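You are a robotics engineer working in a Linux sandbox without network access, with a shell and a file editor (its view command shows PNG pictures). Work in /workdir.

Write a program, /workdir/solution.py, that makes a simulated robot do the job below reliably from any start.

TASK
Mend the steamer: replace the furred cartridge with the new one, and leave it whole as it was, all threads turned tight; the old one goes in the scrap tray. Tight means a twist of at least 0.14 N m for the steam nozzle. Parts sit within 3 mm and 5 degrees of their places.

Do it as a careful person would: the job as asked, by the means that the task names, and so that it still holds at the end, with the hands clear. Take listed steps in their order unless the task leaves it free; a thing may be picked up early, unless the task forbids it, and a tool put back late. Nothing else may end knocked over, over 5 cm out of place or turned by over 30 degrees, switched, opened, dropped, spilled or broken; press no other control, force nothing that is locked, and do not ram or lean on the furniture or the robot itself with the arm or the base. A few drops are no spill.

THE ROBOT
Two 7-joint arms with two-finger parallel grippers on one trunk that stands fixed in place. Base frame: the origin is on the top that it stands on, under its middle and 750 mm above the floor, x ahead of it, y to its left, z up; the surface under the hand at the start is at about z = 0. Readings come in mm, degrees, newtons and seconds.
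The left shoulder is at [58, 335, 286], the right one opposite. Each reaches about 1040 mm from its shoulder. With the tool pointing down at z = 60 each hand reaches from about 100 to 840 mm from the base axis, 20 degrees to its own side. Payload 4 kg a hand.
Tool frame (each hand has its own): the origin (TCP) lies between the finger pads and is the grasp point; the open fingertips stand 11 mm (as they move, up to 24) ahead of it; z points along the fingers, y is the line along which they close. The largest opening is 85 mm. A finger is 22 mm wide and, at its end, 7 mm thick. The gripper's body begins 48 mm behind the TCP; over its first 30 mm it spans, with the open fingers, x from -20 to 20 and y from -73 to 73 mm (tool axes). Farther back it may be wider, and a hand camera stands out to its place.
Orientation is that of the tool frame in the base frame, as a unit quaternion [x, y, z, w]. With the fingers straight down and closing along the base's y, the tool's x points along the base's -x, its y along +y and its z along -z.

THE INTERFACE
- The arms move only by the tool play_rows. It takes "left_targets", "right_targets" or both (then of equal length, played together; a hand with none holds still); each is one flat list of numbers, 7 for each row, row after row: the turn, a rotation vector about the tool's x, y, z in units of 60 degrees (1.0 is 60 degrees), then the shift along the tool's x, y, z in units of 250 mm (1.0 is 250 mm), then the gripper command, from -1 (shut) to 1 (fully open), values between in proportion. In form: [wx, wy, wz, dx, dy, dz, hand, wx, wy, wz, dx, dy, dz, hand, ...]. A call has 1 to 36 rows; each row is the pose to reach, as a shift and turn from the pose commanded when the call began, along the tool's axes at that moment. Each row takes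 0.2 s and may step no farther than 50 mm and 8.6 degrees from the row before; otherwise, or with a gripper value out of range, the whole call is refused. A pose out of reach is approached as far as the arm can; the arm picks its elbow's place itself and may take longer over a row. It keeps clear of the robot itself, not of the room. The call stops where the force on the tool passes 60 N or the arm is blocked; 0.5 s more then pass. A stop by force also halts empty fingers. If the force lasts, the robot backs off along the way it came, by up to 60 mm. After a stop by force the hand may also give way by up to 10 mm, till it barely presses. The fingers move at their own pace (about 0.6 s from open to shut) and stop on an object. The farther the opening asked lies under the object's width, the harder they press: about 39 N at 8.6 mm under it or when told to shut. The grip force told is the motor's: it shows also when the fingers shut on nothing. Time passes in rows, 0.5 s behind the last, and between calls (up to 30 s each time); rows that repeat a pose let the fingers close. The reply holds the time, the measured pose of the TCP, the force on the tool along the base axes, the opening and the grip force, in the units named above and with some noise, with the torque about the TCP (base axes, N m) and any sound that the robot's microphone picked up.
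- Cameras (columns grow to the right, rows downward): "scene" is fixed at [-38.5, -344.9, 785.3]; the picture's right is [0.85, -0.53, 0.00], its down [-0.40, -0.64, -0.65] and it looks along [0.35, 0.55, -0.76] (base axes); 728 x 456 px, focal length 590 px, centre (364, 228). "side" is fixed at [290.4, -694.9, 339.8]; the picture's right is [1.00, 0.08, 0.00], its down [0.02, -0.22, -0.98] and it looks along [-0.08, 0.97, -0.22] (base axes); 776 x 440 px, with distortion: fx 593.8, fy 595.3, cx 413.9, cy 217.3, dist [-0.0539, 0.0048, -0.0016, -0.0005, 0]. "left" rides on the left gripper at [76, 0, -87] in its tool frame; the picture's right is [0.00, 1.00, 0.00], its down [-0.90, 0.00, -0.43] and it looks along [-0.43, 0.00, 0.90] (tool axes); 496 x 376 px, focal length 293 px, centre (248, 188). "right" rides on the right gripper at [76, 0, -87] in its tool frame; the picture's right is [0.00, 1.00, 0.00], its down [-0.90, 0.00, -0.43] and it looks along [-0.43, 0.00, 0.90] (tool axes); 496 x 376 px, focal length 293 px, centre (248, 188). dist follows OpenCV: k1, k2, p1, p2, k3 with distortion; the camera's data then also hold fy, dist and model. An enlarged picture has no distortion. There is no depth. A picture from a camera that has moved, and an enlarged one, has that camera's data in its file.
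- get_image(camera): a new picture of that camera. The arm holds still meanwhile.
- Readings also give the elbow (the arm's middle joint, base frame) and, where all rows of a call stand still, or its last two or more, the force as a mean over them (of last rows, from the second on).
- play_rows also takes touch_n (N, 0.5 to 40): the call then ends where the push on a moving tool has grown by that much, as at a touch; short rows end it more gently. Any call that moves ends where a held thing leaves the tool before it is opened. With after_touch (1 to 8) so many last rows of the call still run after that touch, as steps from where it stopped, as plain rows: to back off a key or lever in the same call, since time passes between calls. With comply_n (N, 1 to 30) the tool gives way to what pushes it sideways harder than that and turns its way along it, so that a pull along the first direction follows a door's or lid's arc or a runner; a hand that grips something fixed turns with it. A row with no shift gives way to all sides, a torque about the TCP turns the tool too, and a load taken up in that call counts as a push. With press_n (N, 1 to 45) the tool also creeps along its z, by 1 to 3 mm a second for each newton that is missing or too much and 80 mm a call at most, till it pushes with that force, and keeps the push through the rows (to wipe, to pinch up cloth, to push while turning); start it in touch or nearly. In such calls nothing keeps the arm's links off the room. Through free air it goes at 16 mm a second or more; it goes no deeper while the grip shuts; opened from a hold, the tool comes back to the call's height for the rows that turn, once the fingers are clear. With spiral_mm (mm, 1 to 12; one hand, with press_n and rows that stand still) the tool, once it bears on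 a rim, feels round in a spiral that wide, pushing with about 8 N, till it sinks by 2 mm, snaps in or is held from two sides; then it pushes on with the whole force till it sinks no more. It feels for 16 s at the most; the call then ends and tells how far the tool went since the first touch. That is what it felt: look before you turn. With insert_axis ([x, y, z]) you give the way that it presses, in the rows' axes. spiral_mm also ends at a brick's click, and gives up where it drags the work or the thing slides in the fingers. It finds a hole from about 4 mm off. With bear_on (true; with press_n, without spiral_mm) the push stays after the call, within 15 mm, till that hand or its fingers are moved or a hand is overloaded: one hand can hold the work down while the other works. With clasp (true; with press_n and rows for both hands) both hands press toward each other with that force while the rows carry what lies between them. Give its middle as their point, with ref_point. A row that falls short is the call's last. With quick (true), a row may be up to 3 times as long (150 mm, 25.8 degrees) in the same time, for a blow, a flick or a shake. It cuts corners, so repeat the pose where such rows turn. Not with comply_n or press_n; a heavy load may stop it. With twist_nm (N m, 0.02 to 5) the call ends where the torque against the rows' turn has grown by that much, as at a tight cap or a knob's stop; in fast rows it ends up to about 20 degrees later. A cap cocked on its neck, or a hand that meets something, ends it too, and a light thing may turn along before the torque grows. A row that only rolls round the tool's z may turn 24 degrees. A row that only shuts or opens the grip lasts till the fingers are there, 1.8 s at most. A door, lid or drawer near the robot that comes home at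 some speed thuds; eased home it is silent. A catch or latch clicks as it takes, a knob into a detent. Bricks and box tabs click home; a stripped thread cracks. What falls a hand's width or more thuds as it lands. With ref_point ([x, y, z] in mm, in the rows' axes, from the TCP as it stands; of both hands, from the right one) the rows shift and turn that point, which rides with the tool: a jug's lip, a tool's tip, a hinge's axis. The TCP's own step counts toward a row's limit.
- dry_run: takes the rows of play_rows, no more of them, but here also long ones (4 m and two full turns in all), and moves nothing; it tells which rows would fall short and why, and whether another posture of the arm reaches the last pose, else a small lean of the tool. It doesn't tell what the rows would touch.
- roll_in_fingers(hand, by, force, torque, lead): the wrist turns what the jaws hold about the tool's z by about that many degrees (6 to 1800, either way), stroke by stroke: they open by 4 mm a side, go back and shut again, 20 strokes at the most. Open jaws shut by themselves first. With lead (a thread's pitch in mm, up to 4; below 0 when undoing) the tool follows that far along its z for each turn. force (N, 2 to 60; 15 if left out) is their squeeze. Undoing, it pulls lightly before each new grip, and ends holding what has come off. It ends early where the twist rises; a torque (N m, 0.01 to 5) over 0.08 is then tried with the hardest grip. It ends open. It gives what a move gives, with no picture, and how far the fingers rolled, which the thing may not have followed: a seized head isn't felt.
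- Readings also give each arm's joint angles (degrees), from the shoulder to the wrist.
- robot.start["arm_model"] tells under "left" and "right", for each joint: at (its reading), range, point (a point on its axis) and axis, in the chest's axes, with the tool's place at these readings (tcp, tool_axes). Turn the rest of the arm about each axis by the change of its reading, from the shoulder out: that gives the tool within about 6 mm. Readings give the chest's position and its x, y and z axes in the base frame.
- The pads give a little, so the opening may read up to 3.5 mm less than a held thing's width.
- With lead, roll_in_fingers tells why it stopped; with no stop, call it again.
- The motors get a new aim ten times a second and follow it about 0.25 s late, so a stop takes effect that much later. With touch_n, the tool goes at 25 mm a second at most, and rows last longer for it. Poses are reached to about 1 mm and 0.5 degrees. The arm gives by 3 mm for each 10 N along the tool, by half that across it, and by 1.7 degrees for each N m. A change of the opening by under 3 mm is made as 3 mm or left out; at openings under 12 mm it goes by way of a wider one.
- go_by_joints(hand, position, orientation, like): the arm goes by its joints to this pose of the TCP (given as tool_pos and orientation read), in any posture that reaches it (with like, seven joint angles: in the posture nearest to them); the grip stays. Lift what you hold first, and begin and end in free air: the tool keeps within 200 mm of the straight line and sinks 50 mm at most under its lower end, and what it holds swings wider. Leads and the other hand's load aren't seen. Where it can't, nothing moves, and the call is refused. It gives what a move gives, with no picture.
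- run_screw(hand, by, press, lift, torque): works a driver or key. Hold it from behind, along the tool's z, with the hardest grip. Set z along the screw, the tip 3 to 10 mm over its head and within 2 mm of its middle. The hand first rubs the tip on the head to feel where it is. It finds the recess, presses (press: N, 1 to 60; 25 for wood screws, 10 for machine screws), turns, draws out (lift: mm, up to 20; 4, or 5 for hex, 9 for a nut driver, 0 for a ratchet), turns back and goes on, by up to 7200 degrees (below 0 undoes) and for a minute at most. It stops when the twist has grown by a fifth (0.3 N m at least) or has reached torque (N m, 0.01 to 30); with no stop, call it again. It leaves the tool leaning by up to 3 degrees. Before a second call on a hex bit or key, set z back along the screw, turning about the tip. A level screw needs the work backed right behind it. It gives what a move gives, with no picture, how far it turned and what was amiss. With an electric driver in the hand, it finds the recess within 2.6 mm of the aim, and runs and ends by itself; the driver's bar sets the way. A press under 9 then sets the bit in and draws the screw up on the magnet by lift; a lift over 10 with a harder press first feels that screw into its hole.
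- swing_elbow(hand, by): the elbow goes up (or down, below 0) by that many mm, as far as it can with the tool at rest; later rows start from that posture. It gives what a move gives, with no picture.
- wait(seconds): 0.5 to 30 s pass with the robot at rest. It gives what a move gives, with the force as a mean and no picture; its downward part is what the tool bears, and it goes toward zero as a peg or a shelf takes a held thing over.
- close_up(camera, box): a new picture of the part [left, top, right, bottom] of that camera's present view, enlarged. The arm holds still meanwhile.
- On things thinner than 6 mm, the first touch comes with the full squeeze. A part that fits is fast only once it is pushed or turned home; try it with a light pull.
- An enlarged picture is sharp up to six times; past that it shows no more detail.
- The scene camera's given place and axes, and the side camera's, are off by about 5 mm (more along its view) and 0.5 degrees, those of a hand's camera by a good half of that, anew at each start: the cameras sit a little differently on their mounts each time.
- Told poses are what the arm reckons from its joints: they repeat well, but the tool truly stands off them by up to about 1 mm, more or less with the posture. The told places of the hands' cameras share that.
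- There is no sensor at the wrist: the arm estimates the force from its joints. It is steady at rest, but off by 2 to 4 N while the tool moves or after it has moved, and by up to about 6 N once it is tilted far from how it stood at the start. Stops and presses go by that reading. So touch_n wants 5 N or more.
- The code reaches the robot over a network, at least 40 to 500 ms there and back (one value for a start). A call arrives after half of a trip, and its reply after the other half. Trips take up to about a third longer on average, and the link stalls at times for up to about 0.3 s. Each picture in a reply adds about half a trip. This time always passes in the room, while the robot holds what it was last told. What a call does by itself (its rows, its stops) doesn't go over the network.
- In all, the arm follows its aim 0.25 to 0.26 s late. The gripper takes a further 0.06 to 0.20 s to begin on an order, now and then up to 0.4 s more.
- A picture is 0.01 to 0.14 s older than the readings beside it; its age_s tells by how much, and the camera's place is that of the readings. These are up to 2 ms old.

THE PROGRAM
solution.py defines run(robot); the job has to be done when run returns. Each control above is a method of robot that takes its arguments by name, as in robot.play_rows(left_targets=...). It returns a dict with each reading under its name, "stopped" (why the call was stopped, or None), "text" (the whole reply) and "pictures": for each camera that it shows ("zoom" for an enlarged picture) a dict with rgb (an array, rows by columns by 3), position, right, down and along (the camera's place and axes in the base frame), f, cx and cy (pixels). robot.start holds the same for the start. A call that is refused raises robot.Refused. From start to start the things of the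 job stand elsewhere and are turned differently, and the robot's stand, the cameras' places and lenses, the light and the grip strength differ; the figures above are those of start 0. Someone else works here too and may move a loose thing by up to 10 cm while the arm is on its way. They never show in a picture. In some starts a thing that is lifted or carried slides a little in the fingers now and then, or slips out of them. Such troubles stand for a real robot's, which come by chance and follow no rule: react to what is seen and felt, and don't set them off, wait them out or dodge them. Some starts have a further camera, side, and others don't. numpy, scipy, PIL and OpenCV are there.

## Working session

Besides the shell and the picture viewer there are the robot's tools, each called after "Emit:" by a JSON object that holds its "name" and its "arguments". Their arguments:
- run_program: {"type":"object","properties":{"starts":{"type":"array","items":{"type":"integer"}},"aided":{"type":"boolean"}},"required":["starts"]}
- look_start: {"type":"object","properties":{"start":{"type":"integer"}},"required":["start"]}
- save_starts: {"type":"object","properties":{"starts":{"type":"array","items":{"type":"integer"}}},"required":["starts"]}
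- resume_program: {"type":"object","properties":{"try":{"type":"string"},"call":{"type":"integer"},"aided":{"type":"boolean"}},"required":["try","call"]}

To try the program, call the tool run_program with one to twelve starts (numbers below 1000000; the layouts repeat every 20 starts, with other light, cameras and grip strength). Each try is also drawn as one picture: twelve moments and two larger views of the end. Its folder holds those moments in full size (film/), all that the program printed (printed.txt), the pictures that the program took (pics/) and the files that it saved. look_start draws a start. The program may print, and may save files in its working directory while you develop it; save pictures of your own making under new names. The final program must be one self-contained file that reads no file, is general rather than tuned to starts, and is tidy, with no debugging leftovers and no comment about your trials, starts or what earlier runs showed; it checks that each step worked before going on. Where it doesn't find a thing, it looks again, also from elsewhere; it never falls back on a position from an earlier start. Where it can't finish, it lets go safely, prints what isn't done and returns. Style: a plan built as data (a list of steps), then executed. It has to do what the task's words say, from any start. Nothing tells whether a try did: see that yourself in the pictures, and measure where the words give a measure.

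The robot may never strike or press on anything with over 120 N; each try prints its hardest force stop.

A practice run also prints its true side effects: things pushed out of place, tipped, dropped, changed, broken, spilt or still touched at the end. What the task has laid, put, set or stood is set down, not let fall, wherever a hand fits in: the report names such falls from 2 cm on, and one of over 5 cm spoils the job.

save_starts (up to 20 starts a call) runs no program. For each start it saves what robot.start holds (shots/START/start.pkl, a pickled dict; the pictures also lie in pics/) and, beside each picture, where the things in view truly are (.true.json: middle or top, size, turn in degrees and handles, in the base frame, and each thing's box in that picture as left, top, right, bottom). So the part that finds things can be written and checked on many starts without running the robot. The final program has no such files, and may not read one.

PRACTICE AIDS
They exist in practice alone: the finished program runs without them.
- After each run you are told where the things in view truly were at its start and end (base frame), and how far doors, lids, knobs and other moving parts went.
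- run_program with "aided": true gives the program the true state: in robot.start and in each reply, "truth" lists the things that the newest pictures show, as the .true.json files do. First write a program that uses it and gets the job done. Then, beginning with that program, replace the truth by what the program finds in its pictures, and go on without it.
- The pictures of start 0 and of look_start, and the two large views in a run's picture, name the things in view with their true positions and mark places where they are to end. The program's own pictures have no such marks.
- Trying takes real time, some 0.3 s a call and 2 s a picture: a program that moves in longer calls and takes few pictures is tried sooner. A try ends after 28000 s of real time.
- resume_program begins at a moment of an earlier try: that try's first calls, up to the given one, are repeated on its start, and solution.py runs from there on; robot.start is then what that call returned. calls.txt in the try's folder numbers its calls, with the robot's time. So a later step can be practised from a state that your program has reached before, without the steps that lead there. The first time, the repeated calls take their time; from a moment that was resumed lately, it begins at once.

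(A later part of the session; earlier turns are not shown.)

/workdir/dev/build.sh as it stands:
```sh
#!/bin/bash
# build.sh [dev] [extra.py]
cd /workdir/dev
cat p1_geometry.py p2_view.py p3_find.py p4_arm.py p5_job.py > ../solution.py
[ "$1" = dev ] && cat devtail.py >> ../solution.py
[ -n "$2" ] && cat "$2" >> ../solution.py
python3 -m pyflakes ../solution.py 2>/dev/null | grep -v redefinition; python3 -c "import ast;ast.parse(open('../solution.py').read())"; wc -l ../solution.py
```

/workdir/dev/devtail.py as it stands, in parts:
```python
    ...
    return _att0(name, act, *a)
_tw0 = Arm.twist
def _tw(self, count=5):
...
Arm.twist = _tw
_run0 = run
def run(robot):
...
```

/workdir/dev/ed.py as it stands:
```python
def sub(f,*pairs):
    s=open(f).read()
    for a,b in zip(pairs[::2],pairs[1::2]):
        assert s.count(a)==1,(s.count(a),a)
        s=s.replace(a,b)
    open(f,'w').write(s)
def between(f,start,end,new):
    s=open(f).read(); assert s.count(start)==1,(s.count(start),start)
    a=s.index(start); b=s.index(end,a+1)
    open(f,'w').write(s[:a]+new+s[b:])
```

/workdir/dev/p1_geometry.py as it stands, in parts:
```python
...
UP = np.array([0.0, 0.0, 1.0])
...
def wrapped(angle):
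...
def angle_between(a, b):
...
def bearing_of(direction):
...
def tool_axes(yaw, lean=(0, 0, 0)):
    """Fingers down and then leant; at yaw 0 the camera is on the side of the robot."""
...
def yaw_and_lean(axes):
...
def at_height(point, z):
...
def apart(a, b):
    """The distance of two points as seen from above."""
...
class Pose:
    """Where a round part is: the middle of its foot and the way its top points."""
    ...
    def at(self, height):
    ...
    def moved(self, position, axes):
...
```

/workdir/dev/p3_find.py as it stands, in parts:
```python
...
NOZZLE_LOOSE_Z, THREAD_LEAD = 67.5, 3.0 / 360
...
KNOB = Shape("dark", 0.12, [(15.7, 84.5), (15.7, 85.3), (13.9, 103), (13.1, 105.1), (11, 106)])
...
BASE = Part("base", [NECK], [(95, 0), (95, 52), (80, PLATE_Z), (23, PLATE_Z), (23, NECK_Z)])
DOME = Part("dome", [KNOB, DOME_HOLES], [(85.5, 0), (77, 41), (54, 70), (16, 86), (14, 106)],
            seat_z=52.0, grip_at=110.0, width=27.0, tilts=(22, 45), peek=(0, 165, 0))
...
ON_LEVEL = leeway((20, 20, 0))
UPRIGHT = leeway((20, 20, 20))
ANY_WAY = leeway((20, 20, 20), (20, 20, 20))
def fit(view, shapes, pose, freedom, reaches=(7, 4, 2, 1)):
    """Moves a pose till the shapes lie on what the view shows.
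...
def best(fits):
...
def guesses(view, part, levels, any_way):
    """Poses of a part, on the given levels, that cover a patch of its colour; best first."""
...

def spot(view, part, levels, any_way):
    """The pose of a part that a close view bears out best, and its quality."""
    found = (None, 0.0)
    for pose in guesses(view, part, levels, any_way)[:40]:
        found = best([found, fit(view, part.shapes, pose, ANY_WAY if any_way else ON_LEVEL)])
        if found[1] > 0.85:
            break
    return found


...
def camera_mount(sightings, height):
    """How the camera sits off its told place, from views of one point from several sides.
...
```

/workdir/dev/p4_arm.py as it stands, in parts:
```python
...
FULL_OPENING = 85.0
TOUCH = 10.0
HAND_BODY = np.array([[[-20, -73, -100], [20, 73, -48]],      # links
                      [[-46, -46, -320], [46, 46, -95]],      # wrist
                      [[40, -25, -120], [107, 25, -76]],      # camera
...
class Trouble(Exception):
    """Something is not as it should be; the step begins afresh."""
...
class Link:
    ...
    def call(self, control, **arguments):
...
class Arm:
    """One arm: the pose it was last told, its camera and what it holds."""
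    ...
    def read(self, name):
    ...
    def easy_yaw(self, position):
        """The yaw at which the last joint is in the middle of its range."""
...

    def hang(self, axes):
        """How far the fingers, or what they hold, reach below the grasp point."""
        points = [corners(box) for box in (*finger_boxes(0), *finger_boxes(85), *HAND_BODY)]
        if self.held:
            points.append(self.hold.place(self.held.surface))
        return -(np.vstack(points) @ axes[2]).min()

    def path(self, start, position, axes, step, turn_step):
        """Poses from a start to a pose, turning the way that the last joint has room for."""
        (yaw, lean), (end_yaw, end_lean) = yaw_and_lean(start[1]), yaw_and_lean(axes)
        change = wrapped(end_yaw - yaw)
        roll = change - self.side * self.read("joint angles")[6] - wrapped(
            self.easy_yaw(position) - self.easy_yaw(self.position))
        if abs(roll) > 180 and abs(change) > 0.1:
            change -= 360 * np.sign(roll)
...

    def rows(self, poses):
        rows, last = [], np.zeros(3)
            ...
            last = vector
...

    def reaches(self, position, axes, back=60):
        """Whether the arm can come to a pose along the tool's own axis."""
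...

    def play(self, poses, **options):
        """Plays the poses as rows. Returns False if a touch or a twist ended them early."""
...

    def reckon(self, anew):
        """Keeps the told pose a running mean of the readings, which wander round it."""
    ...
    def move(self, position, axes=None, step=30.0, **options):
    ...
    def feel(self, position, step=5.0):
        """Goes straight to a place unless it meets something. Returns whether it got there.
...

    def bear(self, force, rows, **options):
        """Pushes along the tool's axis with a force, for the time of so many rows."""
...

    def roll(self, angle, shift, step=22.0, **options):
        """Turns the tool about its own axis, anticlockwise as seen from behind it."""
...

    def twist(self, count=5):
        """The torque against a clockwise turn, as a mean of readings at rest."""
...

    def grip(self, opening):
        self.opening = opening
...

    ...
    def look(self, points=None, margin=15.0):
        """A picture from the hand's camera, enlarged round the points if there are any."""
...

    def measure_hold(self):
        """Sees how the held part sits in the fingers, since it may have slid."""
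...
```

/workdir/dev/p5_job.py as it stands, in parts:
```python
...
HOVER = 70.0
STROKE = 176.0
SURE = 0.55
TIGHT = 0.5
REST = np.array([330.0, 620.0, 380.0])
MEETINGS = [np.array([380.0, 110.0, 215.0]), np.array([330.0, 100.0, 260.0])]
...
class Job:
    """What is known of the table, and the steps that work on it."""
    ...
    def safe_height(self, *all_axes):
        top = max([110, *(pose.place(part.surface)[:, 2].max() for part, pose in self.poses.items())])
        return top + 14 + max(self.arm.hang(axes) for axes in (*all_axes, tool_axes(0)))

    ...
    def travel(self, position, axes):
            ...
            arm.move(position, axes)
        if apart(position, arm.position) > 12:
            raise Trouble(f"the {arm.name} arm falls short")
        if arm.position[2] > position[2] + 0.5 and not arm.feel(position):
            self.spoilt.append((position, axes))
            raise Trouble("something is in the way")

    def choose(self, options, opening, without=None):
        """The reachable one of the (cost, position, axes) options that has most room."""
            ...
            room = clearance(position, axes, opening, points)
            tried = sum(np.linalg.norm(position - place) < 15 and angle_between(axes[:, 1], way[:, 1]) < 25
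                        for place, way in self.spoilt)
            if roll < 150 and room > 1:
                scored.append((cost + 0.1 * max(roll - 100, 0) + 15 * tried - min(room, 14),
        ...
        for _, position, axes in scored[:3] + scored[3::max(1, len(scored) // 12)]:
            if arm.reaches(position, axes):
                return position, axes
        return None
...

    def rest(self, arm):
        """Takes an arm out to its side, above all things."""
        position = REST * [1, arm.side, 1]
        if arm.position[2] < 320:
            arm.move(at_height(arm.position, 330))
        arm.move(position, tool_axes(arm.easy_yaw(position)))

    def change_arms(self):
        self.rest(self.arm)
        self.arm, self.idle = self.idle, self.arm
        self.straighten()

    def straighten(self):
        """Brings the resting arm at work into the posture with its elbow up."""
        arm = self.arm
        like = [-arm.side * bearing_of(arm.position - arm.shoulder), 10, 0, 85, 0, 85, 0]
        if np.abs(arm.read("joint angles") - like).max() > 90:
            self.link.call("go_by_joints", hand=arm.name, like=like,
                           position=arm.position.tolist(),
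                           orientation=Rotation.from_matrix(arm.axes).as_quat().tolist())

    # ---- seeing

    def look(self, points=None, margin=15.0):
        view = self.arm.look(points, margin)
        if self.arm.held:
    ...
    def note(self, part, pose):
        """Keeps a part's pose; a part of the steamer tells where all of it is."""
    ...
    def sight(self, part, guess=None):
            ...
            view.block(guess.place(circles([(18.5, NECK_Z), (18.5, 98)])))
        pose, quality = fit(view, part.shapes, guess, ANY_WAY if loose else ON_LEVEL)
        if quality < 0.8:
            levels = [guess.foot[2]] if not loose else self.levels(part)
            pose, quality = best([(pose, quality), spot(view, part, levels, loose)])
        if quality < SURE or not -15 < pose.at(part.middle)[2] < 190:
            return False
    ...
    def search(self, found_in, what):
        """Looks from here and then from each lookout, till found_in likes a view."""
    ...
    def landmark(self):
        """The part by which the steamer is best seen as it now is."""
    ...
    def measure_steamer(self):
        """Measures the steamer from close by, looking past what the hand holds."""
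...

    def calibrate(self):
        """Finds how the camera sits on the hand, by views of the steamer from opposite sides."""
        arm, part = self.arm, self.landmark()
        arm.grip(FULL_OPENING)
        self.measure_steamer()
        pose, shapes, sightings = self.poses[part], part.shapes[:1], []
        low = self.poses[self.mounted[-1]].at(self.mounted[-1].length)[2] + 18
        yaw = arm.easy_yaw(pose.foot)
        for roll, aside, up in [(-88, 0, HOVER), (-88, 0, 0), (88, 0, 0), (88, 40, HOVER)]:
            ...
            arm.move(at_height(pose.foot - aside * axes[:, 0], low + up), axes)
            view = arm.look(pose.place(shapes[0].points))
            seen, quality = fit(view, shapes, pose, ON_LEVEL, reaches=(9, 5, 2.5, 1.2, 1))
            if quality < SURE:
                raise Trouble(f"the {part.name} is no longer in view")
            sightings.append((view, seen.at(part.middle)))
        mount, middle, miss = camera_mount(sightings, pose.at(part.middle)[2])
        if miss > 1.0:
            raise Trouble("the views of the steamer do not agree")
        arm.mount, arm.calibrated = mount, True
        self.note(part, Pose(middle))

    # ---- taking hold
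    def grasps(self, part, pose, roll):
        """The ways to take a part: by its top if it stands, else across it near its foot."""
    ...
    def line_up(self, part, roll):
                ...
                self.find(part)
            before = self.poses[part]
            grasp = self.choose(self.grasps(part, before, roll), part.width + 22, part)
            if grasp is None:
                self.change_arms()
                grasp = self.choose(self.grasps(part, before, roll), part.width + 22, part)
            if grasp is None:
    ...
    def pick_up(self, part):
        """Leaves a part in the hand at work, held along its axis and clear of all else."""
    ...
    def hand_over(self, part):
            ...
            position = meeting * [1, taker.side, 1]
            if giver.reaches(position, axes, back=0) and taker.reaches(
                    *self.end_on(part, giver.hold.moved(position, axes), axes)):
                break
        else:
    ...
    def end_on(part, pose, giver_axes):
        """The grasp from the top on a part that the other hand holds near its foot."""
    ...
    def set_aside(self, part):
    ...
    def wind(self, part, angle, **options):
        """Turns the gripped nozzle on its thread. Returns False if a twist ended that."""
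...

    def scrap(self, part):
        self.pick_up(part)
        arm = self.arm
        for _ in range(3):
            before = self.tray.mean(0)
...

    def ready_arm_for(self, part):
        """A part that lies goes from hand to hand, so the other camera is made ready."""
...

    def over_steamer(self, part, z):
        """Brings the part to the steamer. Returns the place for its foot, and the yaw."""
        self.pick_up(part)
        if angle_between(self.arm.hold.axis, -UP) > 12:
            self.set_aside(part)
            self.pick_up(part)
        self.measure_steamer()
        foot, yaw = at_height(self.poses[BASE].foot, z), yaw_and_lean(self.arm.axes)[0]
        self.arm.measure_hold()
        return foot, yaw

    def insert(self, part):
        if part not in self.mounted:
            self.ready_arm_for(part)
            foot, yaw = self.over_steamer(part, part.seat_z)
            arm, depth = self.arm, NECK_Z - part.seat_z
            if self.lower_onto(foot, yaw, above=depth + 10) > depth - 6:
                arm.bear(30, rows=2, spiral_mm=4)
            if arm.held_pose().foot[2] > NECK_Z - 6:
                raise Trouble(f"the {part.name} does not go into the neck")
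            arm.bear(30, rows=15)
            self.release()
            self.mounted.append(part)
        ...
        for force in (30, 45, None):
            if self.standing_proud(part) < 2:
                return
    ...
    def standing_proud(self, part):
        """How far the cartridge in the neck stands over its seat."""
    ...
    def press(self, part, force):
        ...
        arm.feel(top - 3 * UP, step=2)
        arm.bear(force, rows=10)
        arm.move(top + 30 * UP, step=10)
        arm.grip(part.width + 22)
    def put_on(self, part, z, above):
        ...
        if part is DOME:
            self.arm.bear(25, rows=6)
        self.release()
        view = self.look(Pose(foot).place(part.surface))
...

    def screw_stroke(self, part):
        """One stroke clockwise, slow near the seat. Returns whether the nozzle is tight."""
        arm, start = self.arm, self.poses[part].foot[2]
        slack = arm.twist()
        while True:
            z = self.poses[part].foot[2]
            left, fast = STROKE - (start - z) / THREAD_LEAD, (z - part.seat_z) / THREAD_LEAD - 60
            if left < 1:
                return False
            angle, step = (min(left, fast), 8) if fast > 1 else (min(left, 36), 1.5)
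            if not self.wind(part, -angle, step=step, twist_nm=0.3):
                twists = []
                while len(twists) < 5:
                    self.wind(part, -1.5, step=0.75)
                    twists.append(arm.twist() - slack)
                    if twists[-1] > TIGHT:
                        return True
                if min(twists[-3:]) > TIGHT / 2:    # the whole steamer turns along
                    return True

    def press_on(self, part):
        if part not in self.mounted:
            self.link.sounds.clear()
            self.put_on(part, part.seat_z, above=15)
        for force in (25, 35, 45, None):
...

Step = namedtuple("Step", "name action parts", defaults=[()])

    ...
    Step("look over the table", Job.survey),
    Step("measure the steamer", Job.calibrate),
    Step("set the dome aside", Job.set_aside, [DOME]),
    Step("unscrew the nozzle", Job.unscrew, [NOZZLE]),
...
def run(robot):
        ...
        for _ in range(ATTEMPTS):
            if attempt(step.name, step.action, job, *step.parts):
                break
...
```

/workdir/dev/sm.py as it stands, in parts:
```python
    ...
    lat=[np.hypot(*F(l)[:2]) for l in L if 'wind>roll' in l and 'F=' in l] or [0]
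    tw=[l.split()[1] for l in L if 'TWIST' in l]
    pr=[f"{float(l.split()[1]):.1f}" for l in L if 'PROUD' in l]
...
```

```bash
cd /workdir/dev; cp -r /workdir/dev /tmp/dev_bak_016; cat > /tmp/e1.py <<'E'
import sys; sys.path.insert(0,'/workdir/dev')
from ed import *
sub('p3_find.py',
'''def spot(view, part, levels, any_way):
    """The pose of a part that a close view bears out best, and its quality."""
    found = (None, 0.0)
    for pose in guesses(view, part, levels, any_way)[:40]:
        found = best([found, fit(view, part.shapes, pose, ANY_WAY if any_way else ON_LEVEL)])
''','''def spot(view, part, levels, freedom):
    """The pose of a part that a close view bears out best, and its quality."""
    found = (None, 0.0)
    for pose in guesses(view, part, levels, freedom is ANY_WAY)[:40]:
        found = best([found, fit(view, part.shapes, pose, freedom)])
''')
sub('p4_arm.py',
'''TOUCH = 10.0
''','''TOUCH = 10.0
EASY_REACH = (270.0, 700.0)     # from the shoulder, as seen from above
''',
'''    def hang(self, axes):''','''    def strain(self, position):
        """How far a place lies outside the ring in which the arm works with ease."""
        reach = apart(position, self.shoulder)
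        return abs(reach - np.clip(reach, *EASY_REACH))

    def hang(self, axes):''')
between('p4_arm.py','    def path(self, start','    def rows(self','''    def way(self, start, end, shares):
        """Points on the line between two places, which bows out where it passes the shoulder."""
        points = start + np.outer(shares, end - start)
        outward = (points - self.shoulder) * [1, 1, 0]
        reach = np.linalg.norm(outward, axis=1, keepdims=True)
        least = min(reach[0, 0], reach[-1, 0], 340) - 3
        return points + outward * np.maximum(least / reach - 1, 0)

    def path(self, start, position, axes, step, turn_step):
        """Poses from a start to a pose, turning the way that the last joint has room for."""
        (yaw, lean), (end_yaw, end_lean) = yaw_and_lean(start[1]), yaw_and_lean(axes)
        change = wrapped(end_yaw - yaw)
        roll = change - self.side * self.read("joint angles")[6] - wrapped(
            self.easy_yaw(position) - self.easy_yaw(self.position))
        if abs(roll) > 180 and abs(change) > 0.1:
            change -= 360 * np.sign(roll)
        legs = np.diff(self.way(start[0], position, np.linspace(0, 1, 41)), axis=0)
        count = int(1 + max(len(legs) * np.linalg.norm(legs, axis=1).max() / step,
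                            (abs(change) + np.linalg.norm(end_lean - lean)) / turn_step) - 1e-6)
        shares = np.linspace(0, 1, max(count, 1) + 1)
        return [(point, tool_axes(yaw + share * change, lean + share * (end_lean - lean)))
                for share, point in zip(shares, self.way(start[0], position, shares))][1:]

''')
between('p4_arm.py','    def reaches(self','    def play(self','''    def reaches(self, position, axes, height, back):
        """Whether the arm can go across at a height and come to a pose along the tool's axis."""
        hover = position - back * axes[:, 2]
        start = (at_height(self.position, max(self.position[2], height)), self.axes)
        across = self.path(start, at_height(hover, max(hover[2], height)), axes, 80, 30)
        rows = self.rows([start, *across, (hover, axes), (position, axes)])
        return "fall short" not in self.link.call("dry_run", **rows)["text"]

''')
between('p4_arm.py','    def bear(self','    def roll(self','''    def bear(self, force, **options):
        """Pushes along the tool's axis with a force, till the tool sinks no more."""
        for _ in range(8):
            before = self.position
            self.play([(self.position, self.axes)] * 10, press_n=force, **options)
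            if options or (self.position - before) @ self.axes[:, 2] < 0.5:
                return

''')
between('p4_arm.py','    def twist(self','    def grip(self','''    def twist(self):
        """The torque against a clockwise turn, as seen from above."""
        return self.read("wrist_torque")[2]

''')
sub('p5_job.py',
'''TIGHT = 0.5
''','''TIGHT = 0.6
RISING = 0.3
''',
'''        if apart(position, arm.position) > 12:
            raise Trouble(f"the {arm.name} arm falls short")
        if arm.position[2] > position[2] + 0.5 and not arm.feel(position):
            self.spoilt.append((position, axes))
            raise Trouble("something is in the way")
''','''        if apart(position, arm.position) > 12 or (
                arm.position[2] > position[2] + 0.5 and not arm.feel(position)):
            self.spoilt.append((position, axes))
            raise Trouble(f"something is in the way of the {arm.name} arm")
''',
'''            tried = sum(np.linalg.norm(position - place) < 15 and angle_between(axes[:, 1], way[:, 1]) < 25
                        for place, way in self.spoilt)
''','''            tried = sum(np.linalg.norm(np.cross(position - place, way[:, 2])) < 15
                        and angle_between(axes[:, 1], way[:, 1]) < 25 for place, way in self.spoilt)
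''',
'''            if arm.reaches(position, axes):
''','''            if arm.reaches(position, axes, self.safe_height(arm.axes, axes), HOVER):
''',
'''        top = max([110, *(pose.place(part.surface)[:, 2].max() for part, pose in self.poses.items())])
        return top + 14 +''','''        tops = [pose.place(part.surface)[:, 2].max() for part, pose in self.poses.items()]
        return max([110, *tops]) + 14 +''')
between('p5_job.py','    def rest(self, arm)','    # ---- seeing','''    def rest(self, arm):
        """Takes an arm out to its side, above all things, and there brings its elbow up."""
        position = REST * [1, arm.side, 1]
        axes = tool_axes(arm.easy_yaw(position))
        if arm.position[2] < 320:
            arm.move(at_height(arm.position, 330))
        arm.move(position, axes)
        like = [-arm.side * bearing_of(position - arm.shoulder), 10, 0, 85, 0, 85, 0]
        if np.abs(arm.read("joint angles") - like).max() > 50:
            self.link.call("go_by_joints", hand=arm.name, like=like, position=position.tolist(),
                           orientation=Rotation.from_matrix(axes).as_quat().tolist())
            arm.reckon(anew=True)

    def change_arms(self):
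        self.rest(self.arm)
        self.arm, self.idle = self.idle, self.arm

    def suit_arm_to(self, place):
        """Changes arms if the other one reaches a place with more ease."""
        if self.idle.strain(place) < self.arm.strain(place):
            if self.arm.held:
                self.set_aside(self.arm.held)
            self.change_arms()

''')
sub('p5_job.py',
'''        pose, quality = fit(view, part.shapes, guess, ANY_WAY if loose else ON_LEVEL)
        if quality < 0.8:
            levels = [guess.foot[2]] if not loose else self.levels(part)
            pose, quality = best([(pose, quality), spot(view, part, levels, loose)])
''','''        freedom = ANY_WAY if loose else ON_LEVEL if self.arm.calibrated else UPRIGHT
        pose, quality = fit(view, part.shapes, guess, freedom)
        if quality < 0.8:
            pose, quality = best([(pose, quality), spot(view, part, self.levels(part), freedom)])
''',
'''    def calibrate(self):
        """Finds how the camera sits on the hand, by views of the steamer from opposite sides."""
        arm, part = self.arm, self.landmark()
        arm.grip(FULL_OPENING)
        self.measure_steamer()
        pose, shapes, sightings = self.poses[part], part.shapes[:1], []
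        low = self.poses[self.mounted[-1]].at(self.mounted[-1].length)[2] + 18
''','''    def calibrate(self, hand):
        """Finds how the camera sits on a hand, by views of the dome's knob from several sides."""
        if self.arm.name != hand:
            self.change_arms()
        self.measure_steamer()
        arm, pose, sightings = self.arm, self.poses[DOME], []
        low = pose.at(DOME.length)[2] + 18
''',
'''            view = arm.look(pose.place(shapes[0].points))
            seen, quality = fit(view, shapes, pose, ON_LEVEL, reaches=(9, 5, 2.5, 1.2, 1))
            if quality < SURE:
                raise Trouble(f"the {part.name} is no longer in view")
            sightings.append((view, seen.at(part.middle)))
        mount, middle, miss = camera_mount(sightings, pose.at(part.middle)[2])
''','''            view = arm.look(pose.place(KNOB.points))
            seen, quality = fit(view, [KNOB], pose, UPRIGHT, reaches=(9, 5, 2.5, 1.2, 1))
            if quality < SURE:
                raise Trouble("the dome's knob is no longer in view")
            sightings.append((view, seen.at(KNOB.middle)))
        mount, middle, miss = camera_mount(sightings, pose.at(KNOB.middle)[2])
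''',
'''        self.note(part, Pose(middle))
''','''        self.note(DOME, Pose(middle))
''',
'''            before = self.poses[part]
            grasp = self.choose(self.grasps(part, before, roll), part.width + 22, part)
            if grasp is None:
''','''            before = self.poses[part]
            self.suit_arm_to(before.foot)
            grasp = self.choose(self.grasps(part, before, roll), part.width + 22, part)
            if grasp is None:
''',
'''            if giver.reaches(position, axes, back=0) and taker.reaches(
                    *self.end_on(part, giver.hold.moved(position, axes), axes)):
''','''            taken = self.end_on(part, giver.hold.moved(position, axes), axes)
            if giver.reaches(position, axes, 0, 0) and taker.reaches(*taken, 0, HOVER):
''',
'''    def scrap(self, part):
        self.pick_up(part)
''','''    def scrap(self, part):
        self.suit_arm_to(self.tray.mean(0))
        self.pick_up(part)
''',
'''            self.ready_arm_for(part)
''','',
'''                arm.bear(30, rows=2, spiral_mm=4)
''','''                arm.bear(30, spiral_mm=4)
''',
'''            arm.bear(30, rows=15)
''','''            arm.bear(30)
''',
'''            if self.standing_proud(part) < 2:''','''            if self.standing_proud(part) < 1.5:''',
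'''        arm.bear(force, rows=10)
''','''        arm.bear(force)
''',
'''            self.arm.bear(25, rows=6)
''','''            self.arm.bear(25)
''',
'''    Step("measure the steamer", Job.calibrate),
''','''    Step("true up the left camera", Job.calibrate, ["left"]),
    Step("true up the right camera", Job.calibrate, ["right"]),
''',
'''Step = namedtuple("Step", "name action parts", defaults=[()])''','''Step = namedtuple("Step", "name action arguments", defaults=[()])''',
'''job, *step.parts)''','''job, *step.arguments)''')
between('p5_job.py','    def ready_arm_for(self','    def over_steamer','')
between('p5_job.py','    def over_steamer(self','    def insert(self','''    def over_steamer(self, part, z):
        """Brings the part, held truly, to the steamer. Returns where its foot goes, and the yaw."""
        for _ in range(3):
            self.pick_up(part)
            self.measure_steamer()
            self.arm.measure_hold()
            hold = self.arm.hold
            if angle_between(hold.axis, -UP) < 12 and abs(hold.at(part.grip_at - 12)[0]) < 4:
                return at_height(self.poses[BASE].foot, z), yaw_and_lean(self.arm.axes)[0]
            self.set_aside(part)
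        raise Trouble(f"the {part.name} sits askew in the fingers")

''')
between('p5_job.py','    def screw_stroke(self','    def press_on(self','''    def screw_stroke(self, part):
        """One stroke clockwise, slow near the seat. Returns whether the nozzle is tight."""
        start = self.poses[part].foot[2]
        while True:
            z = self.poses[part].foot[2]
            left, fast = STROKE - (start - z) / THREAD_LEAD, (z - part.seat_z) / THREAD_LEAD - 60
            if left < 1:
                return False
            angle, step = (min(left, fast), 8) if fast > 1 else (min(left, 36), 1.5)
            free = self.wind(part, -angle, step=step, twist_nm=RISING)
            if (not free or self.arm.twist() > RISING) and self.tighten(part):
                return True

    def tighten(self, part):
        """Goes on by small steps, since the reading drifts. Returns whether the twist is real."""
        twists = []
        while len(twists) < 5 or twists[-1] > RISING:
            self.wind(part, -1.5, step=0.75)
            twists.append(self.arm.twist())
            if twists[-1] > TIGHT or (len(twists) >= 8 and min(twists[-8:]) > RISING):
                return True
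        return False

''')
between('devtail.py','_tw0 = Arm.twist','_run0 = run','')
s=open('sm.py').read()
s=s.replace("tw=[l.split()[1] for l in L if 'TWIST' in l]","tw=[re.search(r'Tz=(\\S+)',l).group(1) for l in L if 'tighten' in l and 'Tz=' in l]")
open('sm.py','w').write(s)
E
python /tmp/e1.py && ./build.sh dev
```

```text
1499 ../solution.py
```

```bash
cd /workdir/dev; cat > /tmp/e2.py <<'E'
import sys; sys.path.insert(0,'/workdir/dev')
from ed import *
sub('p5_job.py','''            self.measure_steamer()
            self.arm.measure_hold()
            hold = self.arm.hold
            if angle_between(hold.axis, -UP) < 12 and abs(hold.at(part.grip_at - 12)[0]) < 4:
                return at_height(self.poses[BASE].foot, z), yaw_and_lean(self.arm.axes)[0]
''','''            if self.arm.holds_truly():
                self.measure_steamer()
                self.arm.measure_hold()
            if self.arm.holds_truly():
                return at_height(self.poses[BASE].foot, z), yaw_and_lean(self.arm.axes)[0]
''')
sub('p4_arm.py','''    def measure_hold(self):''','''    def holds_truly(self):
        """Whether the held part lies along the tool's axis."""
        at_pads = self.hold.at(self.held.grip_at - 12)
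        return angle_between(self.hold.axis, -UP) < 12 and abs(at_pads[0]) < 4

    def measure_hold(self):''')
E
python /tmp/e2.py && ./build.sh dev
```

```text
1504 ../solution.py
```

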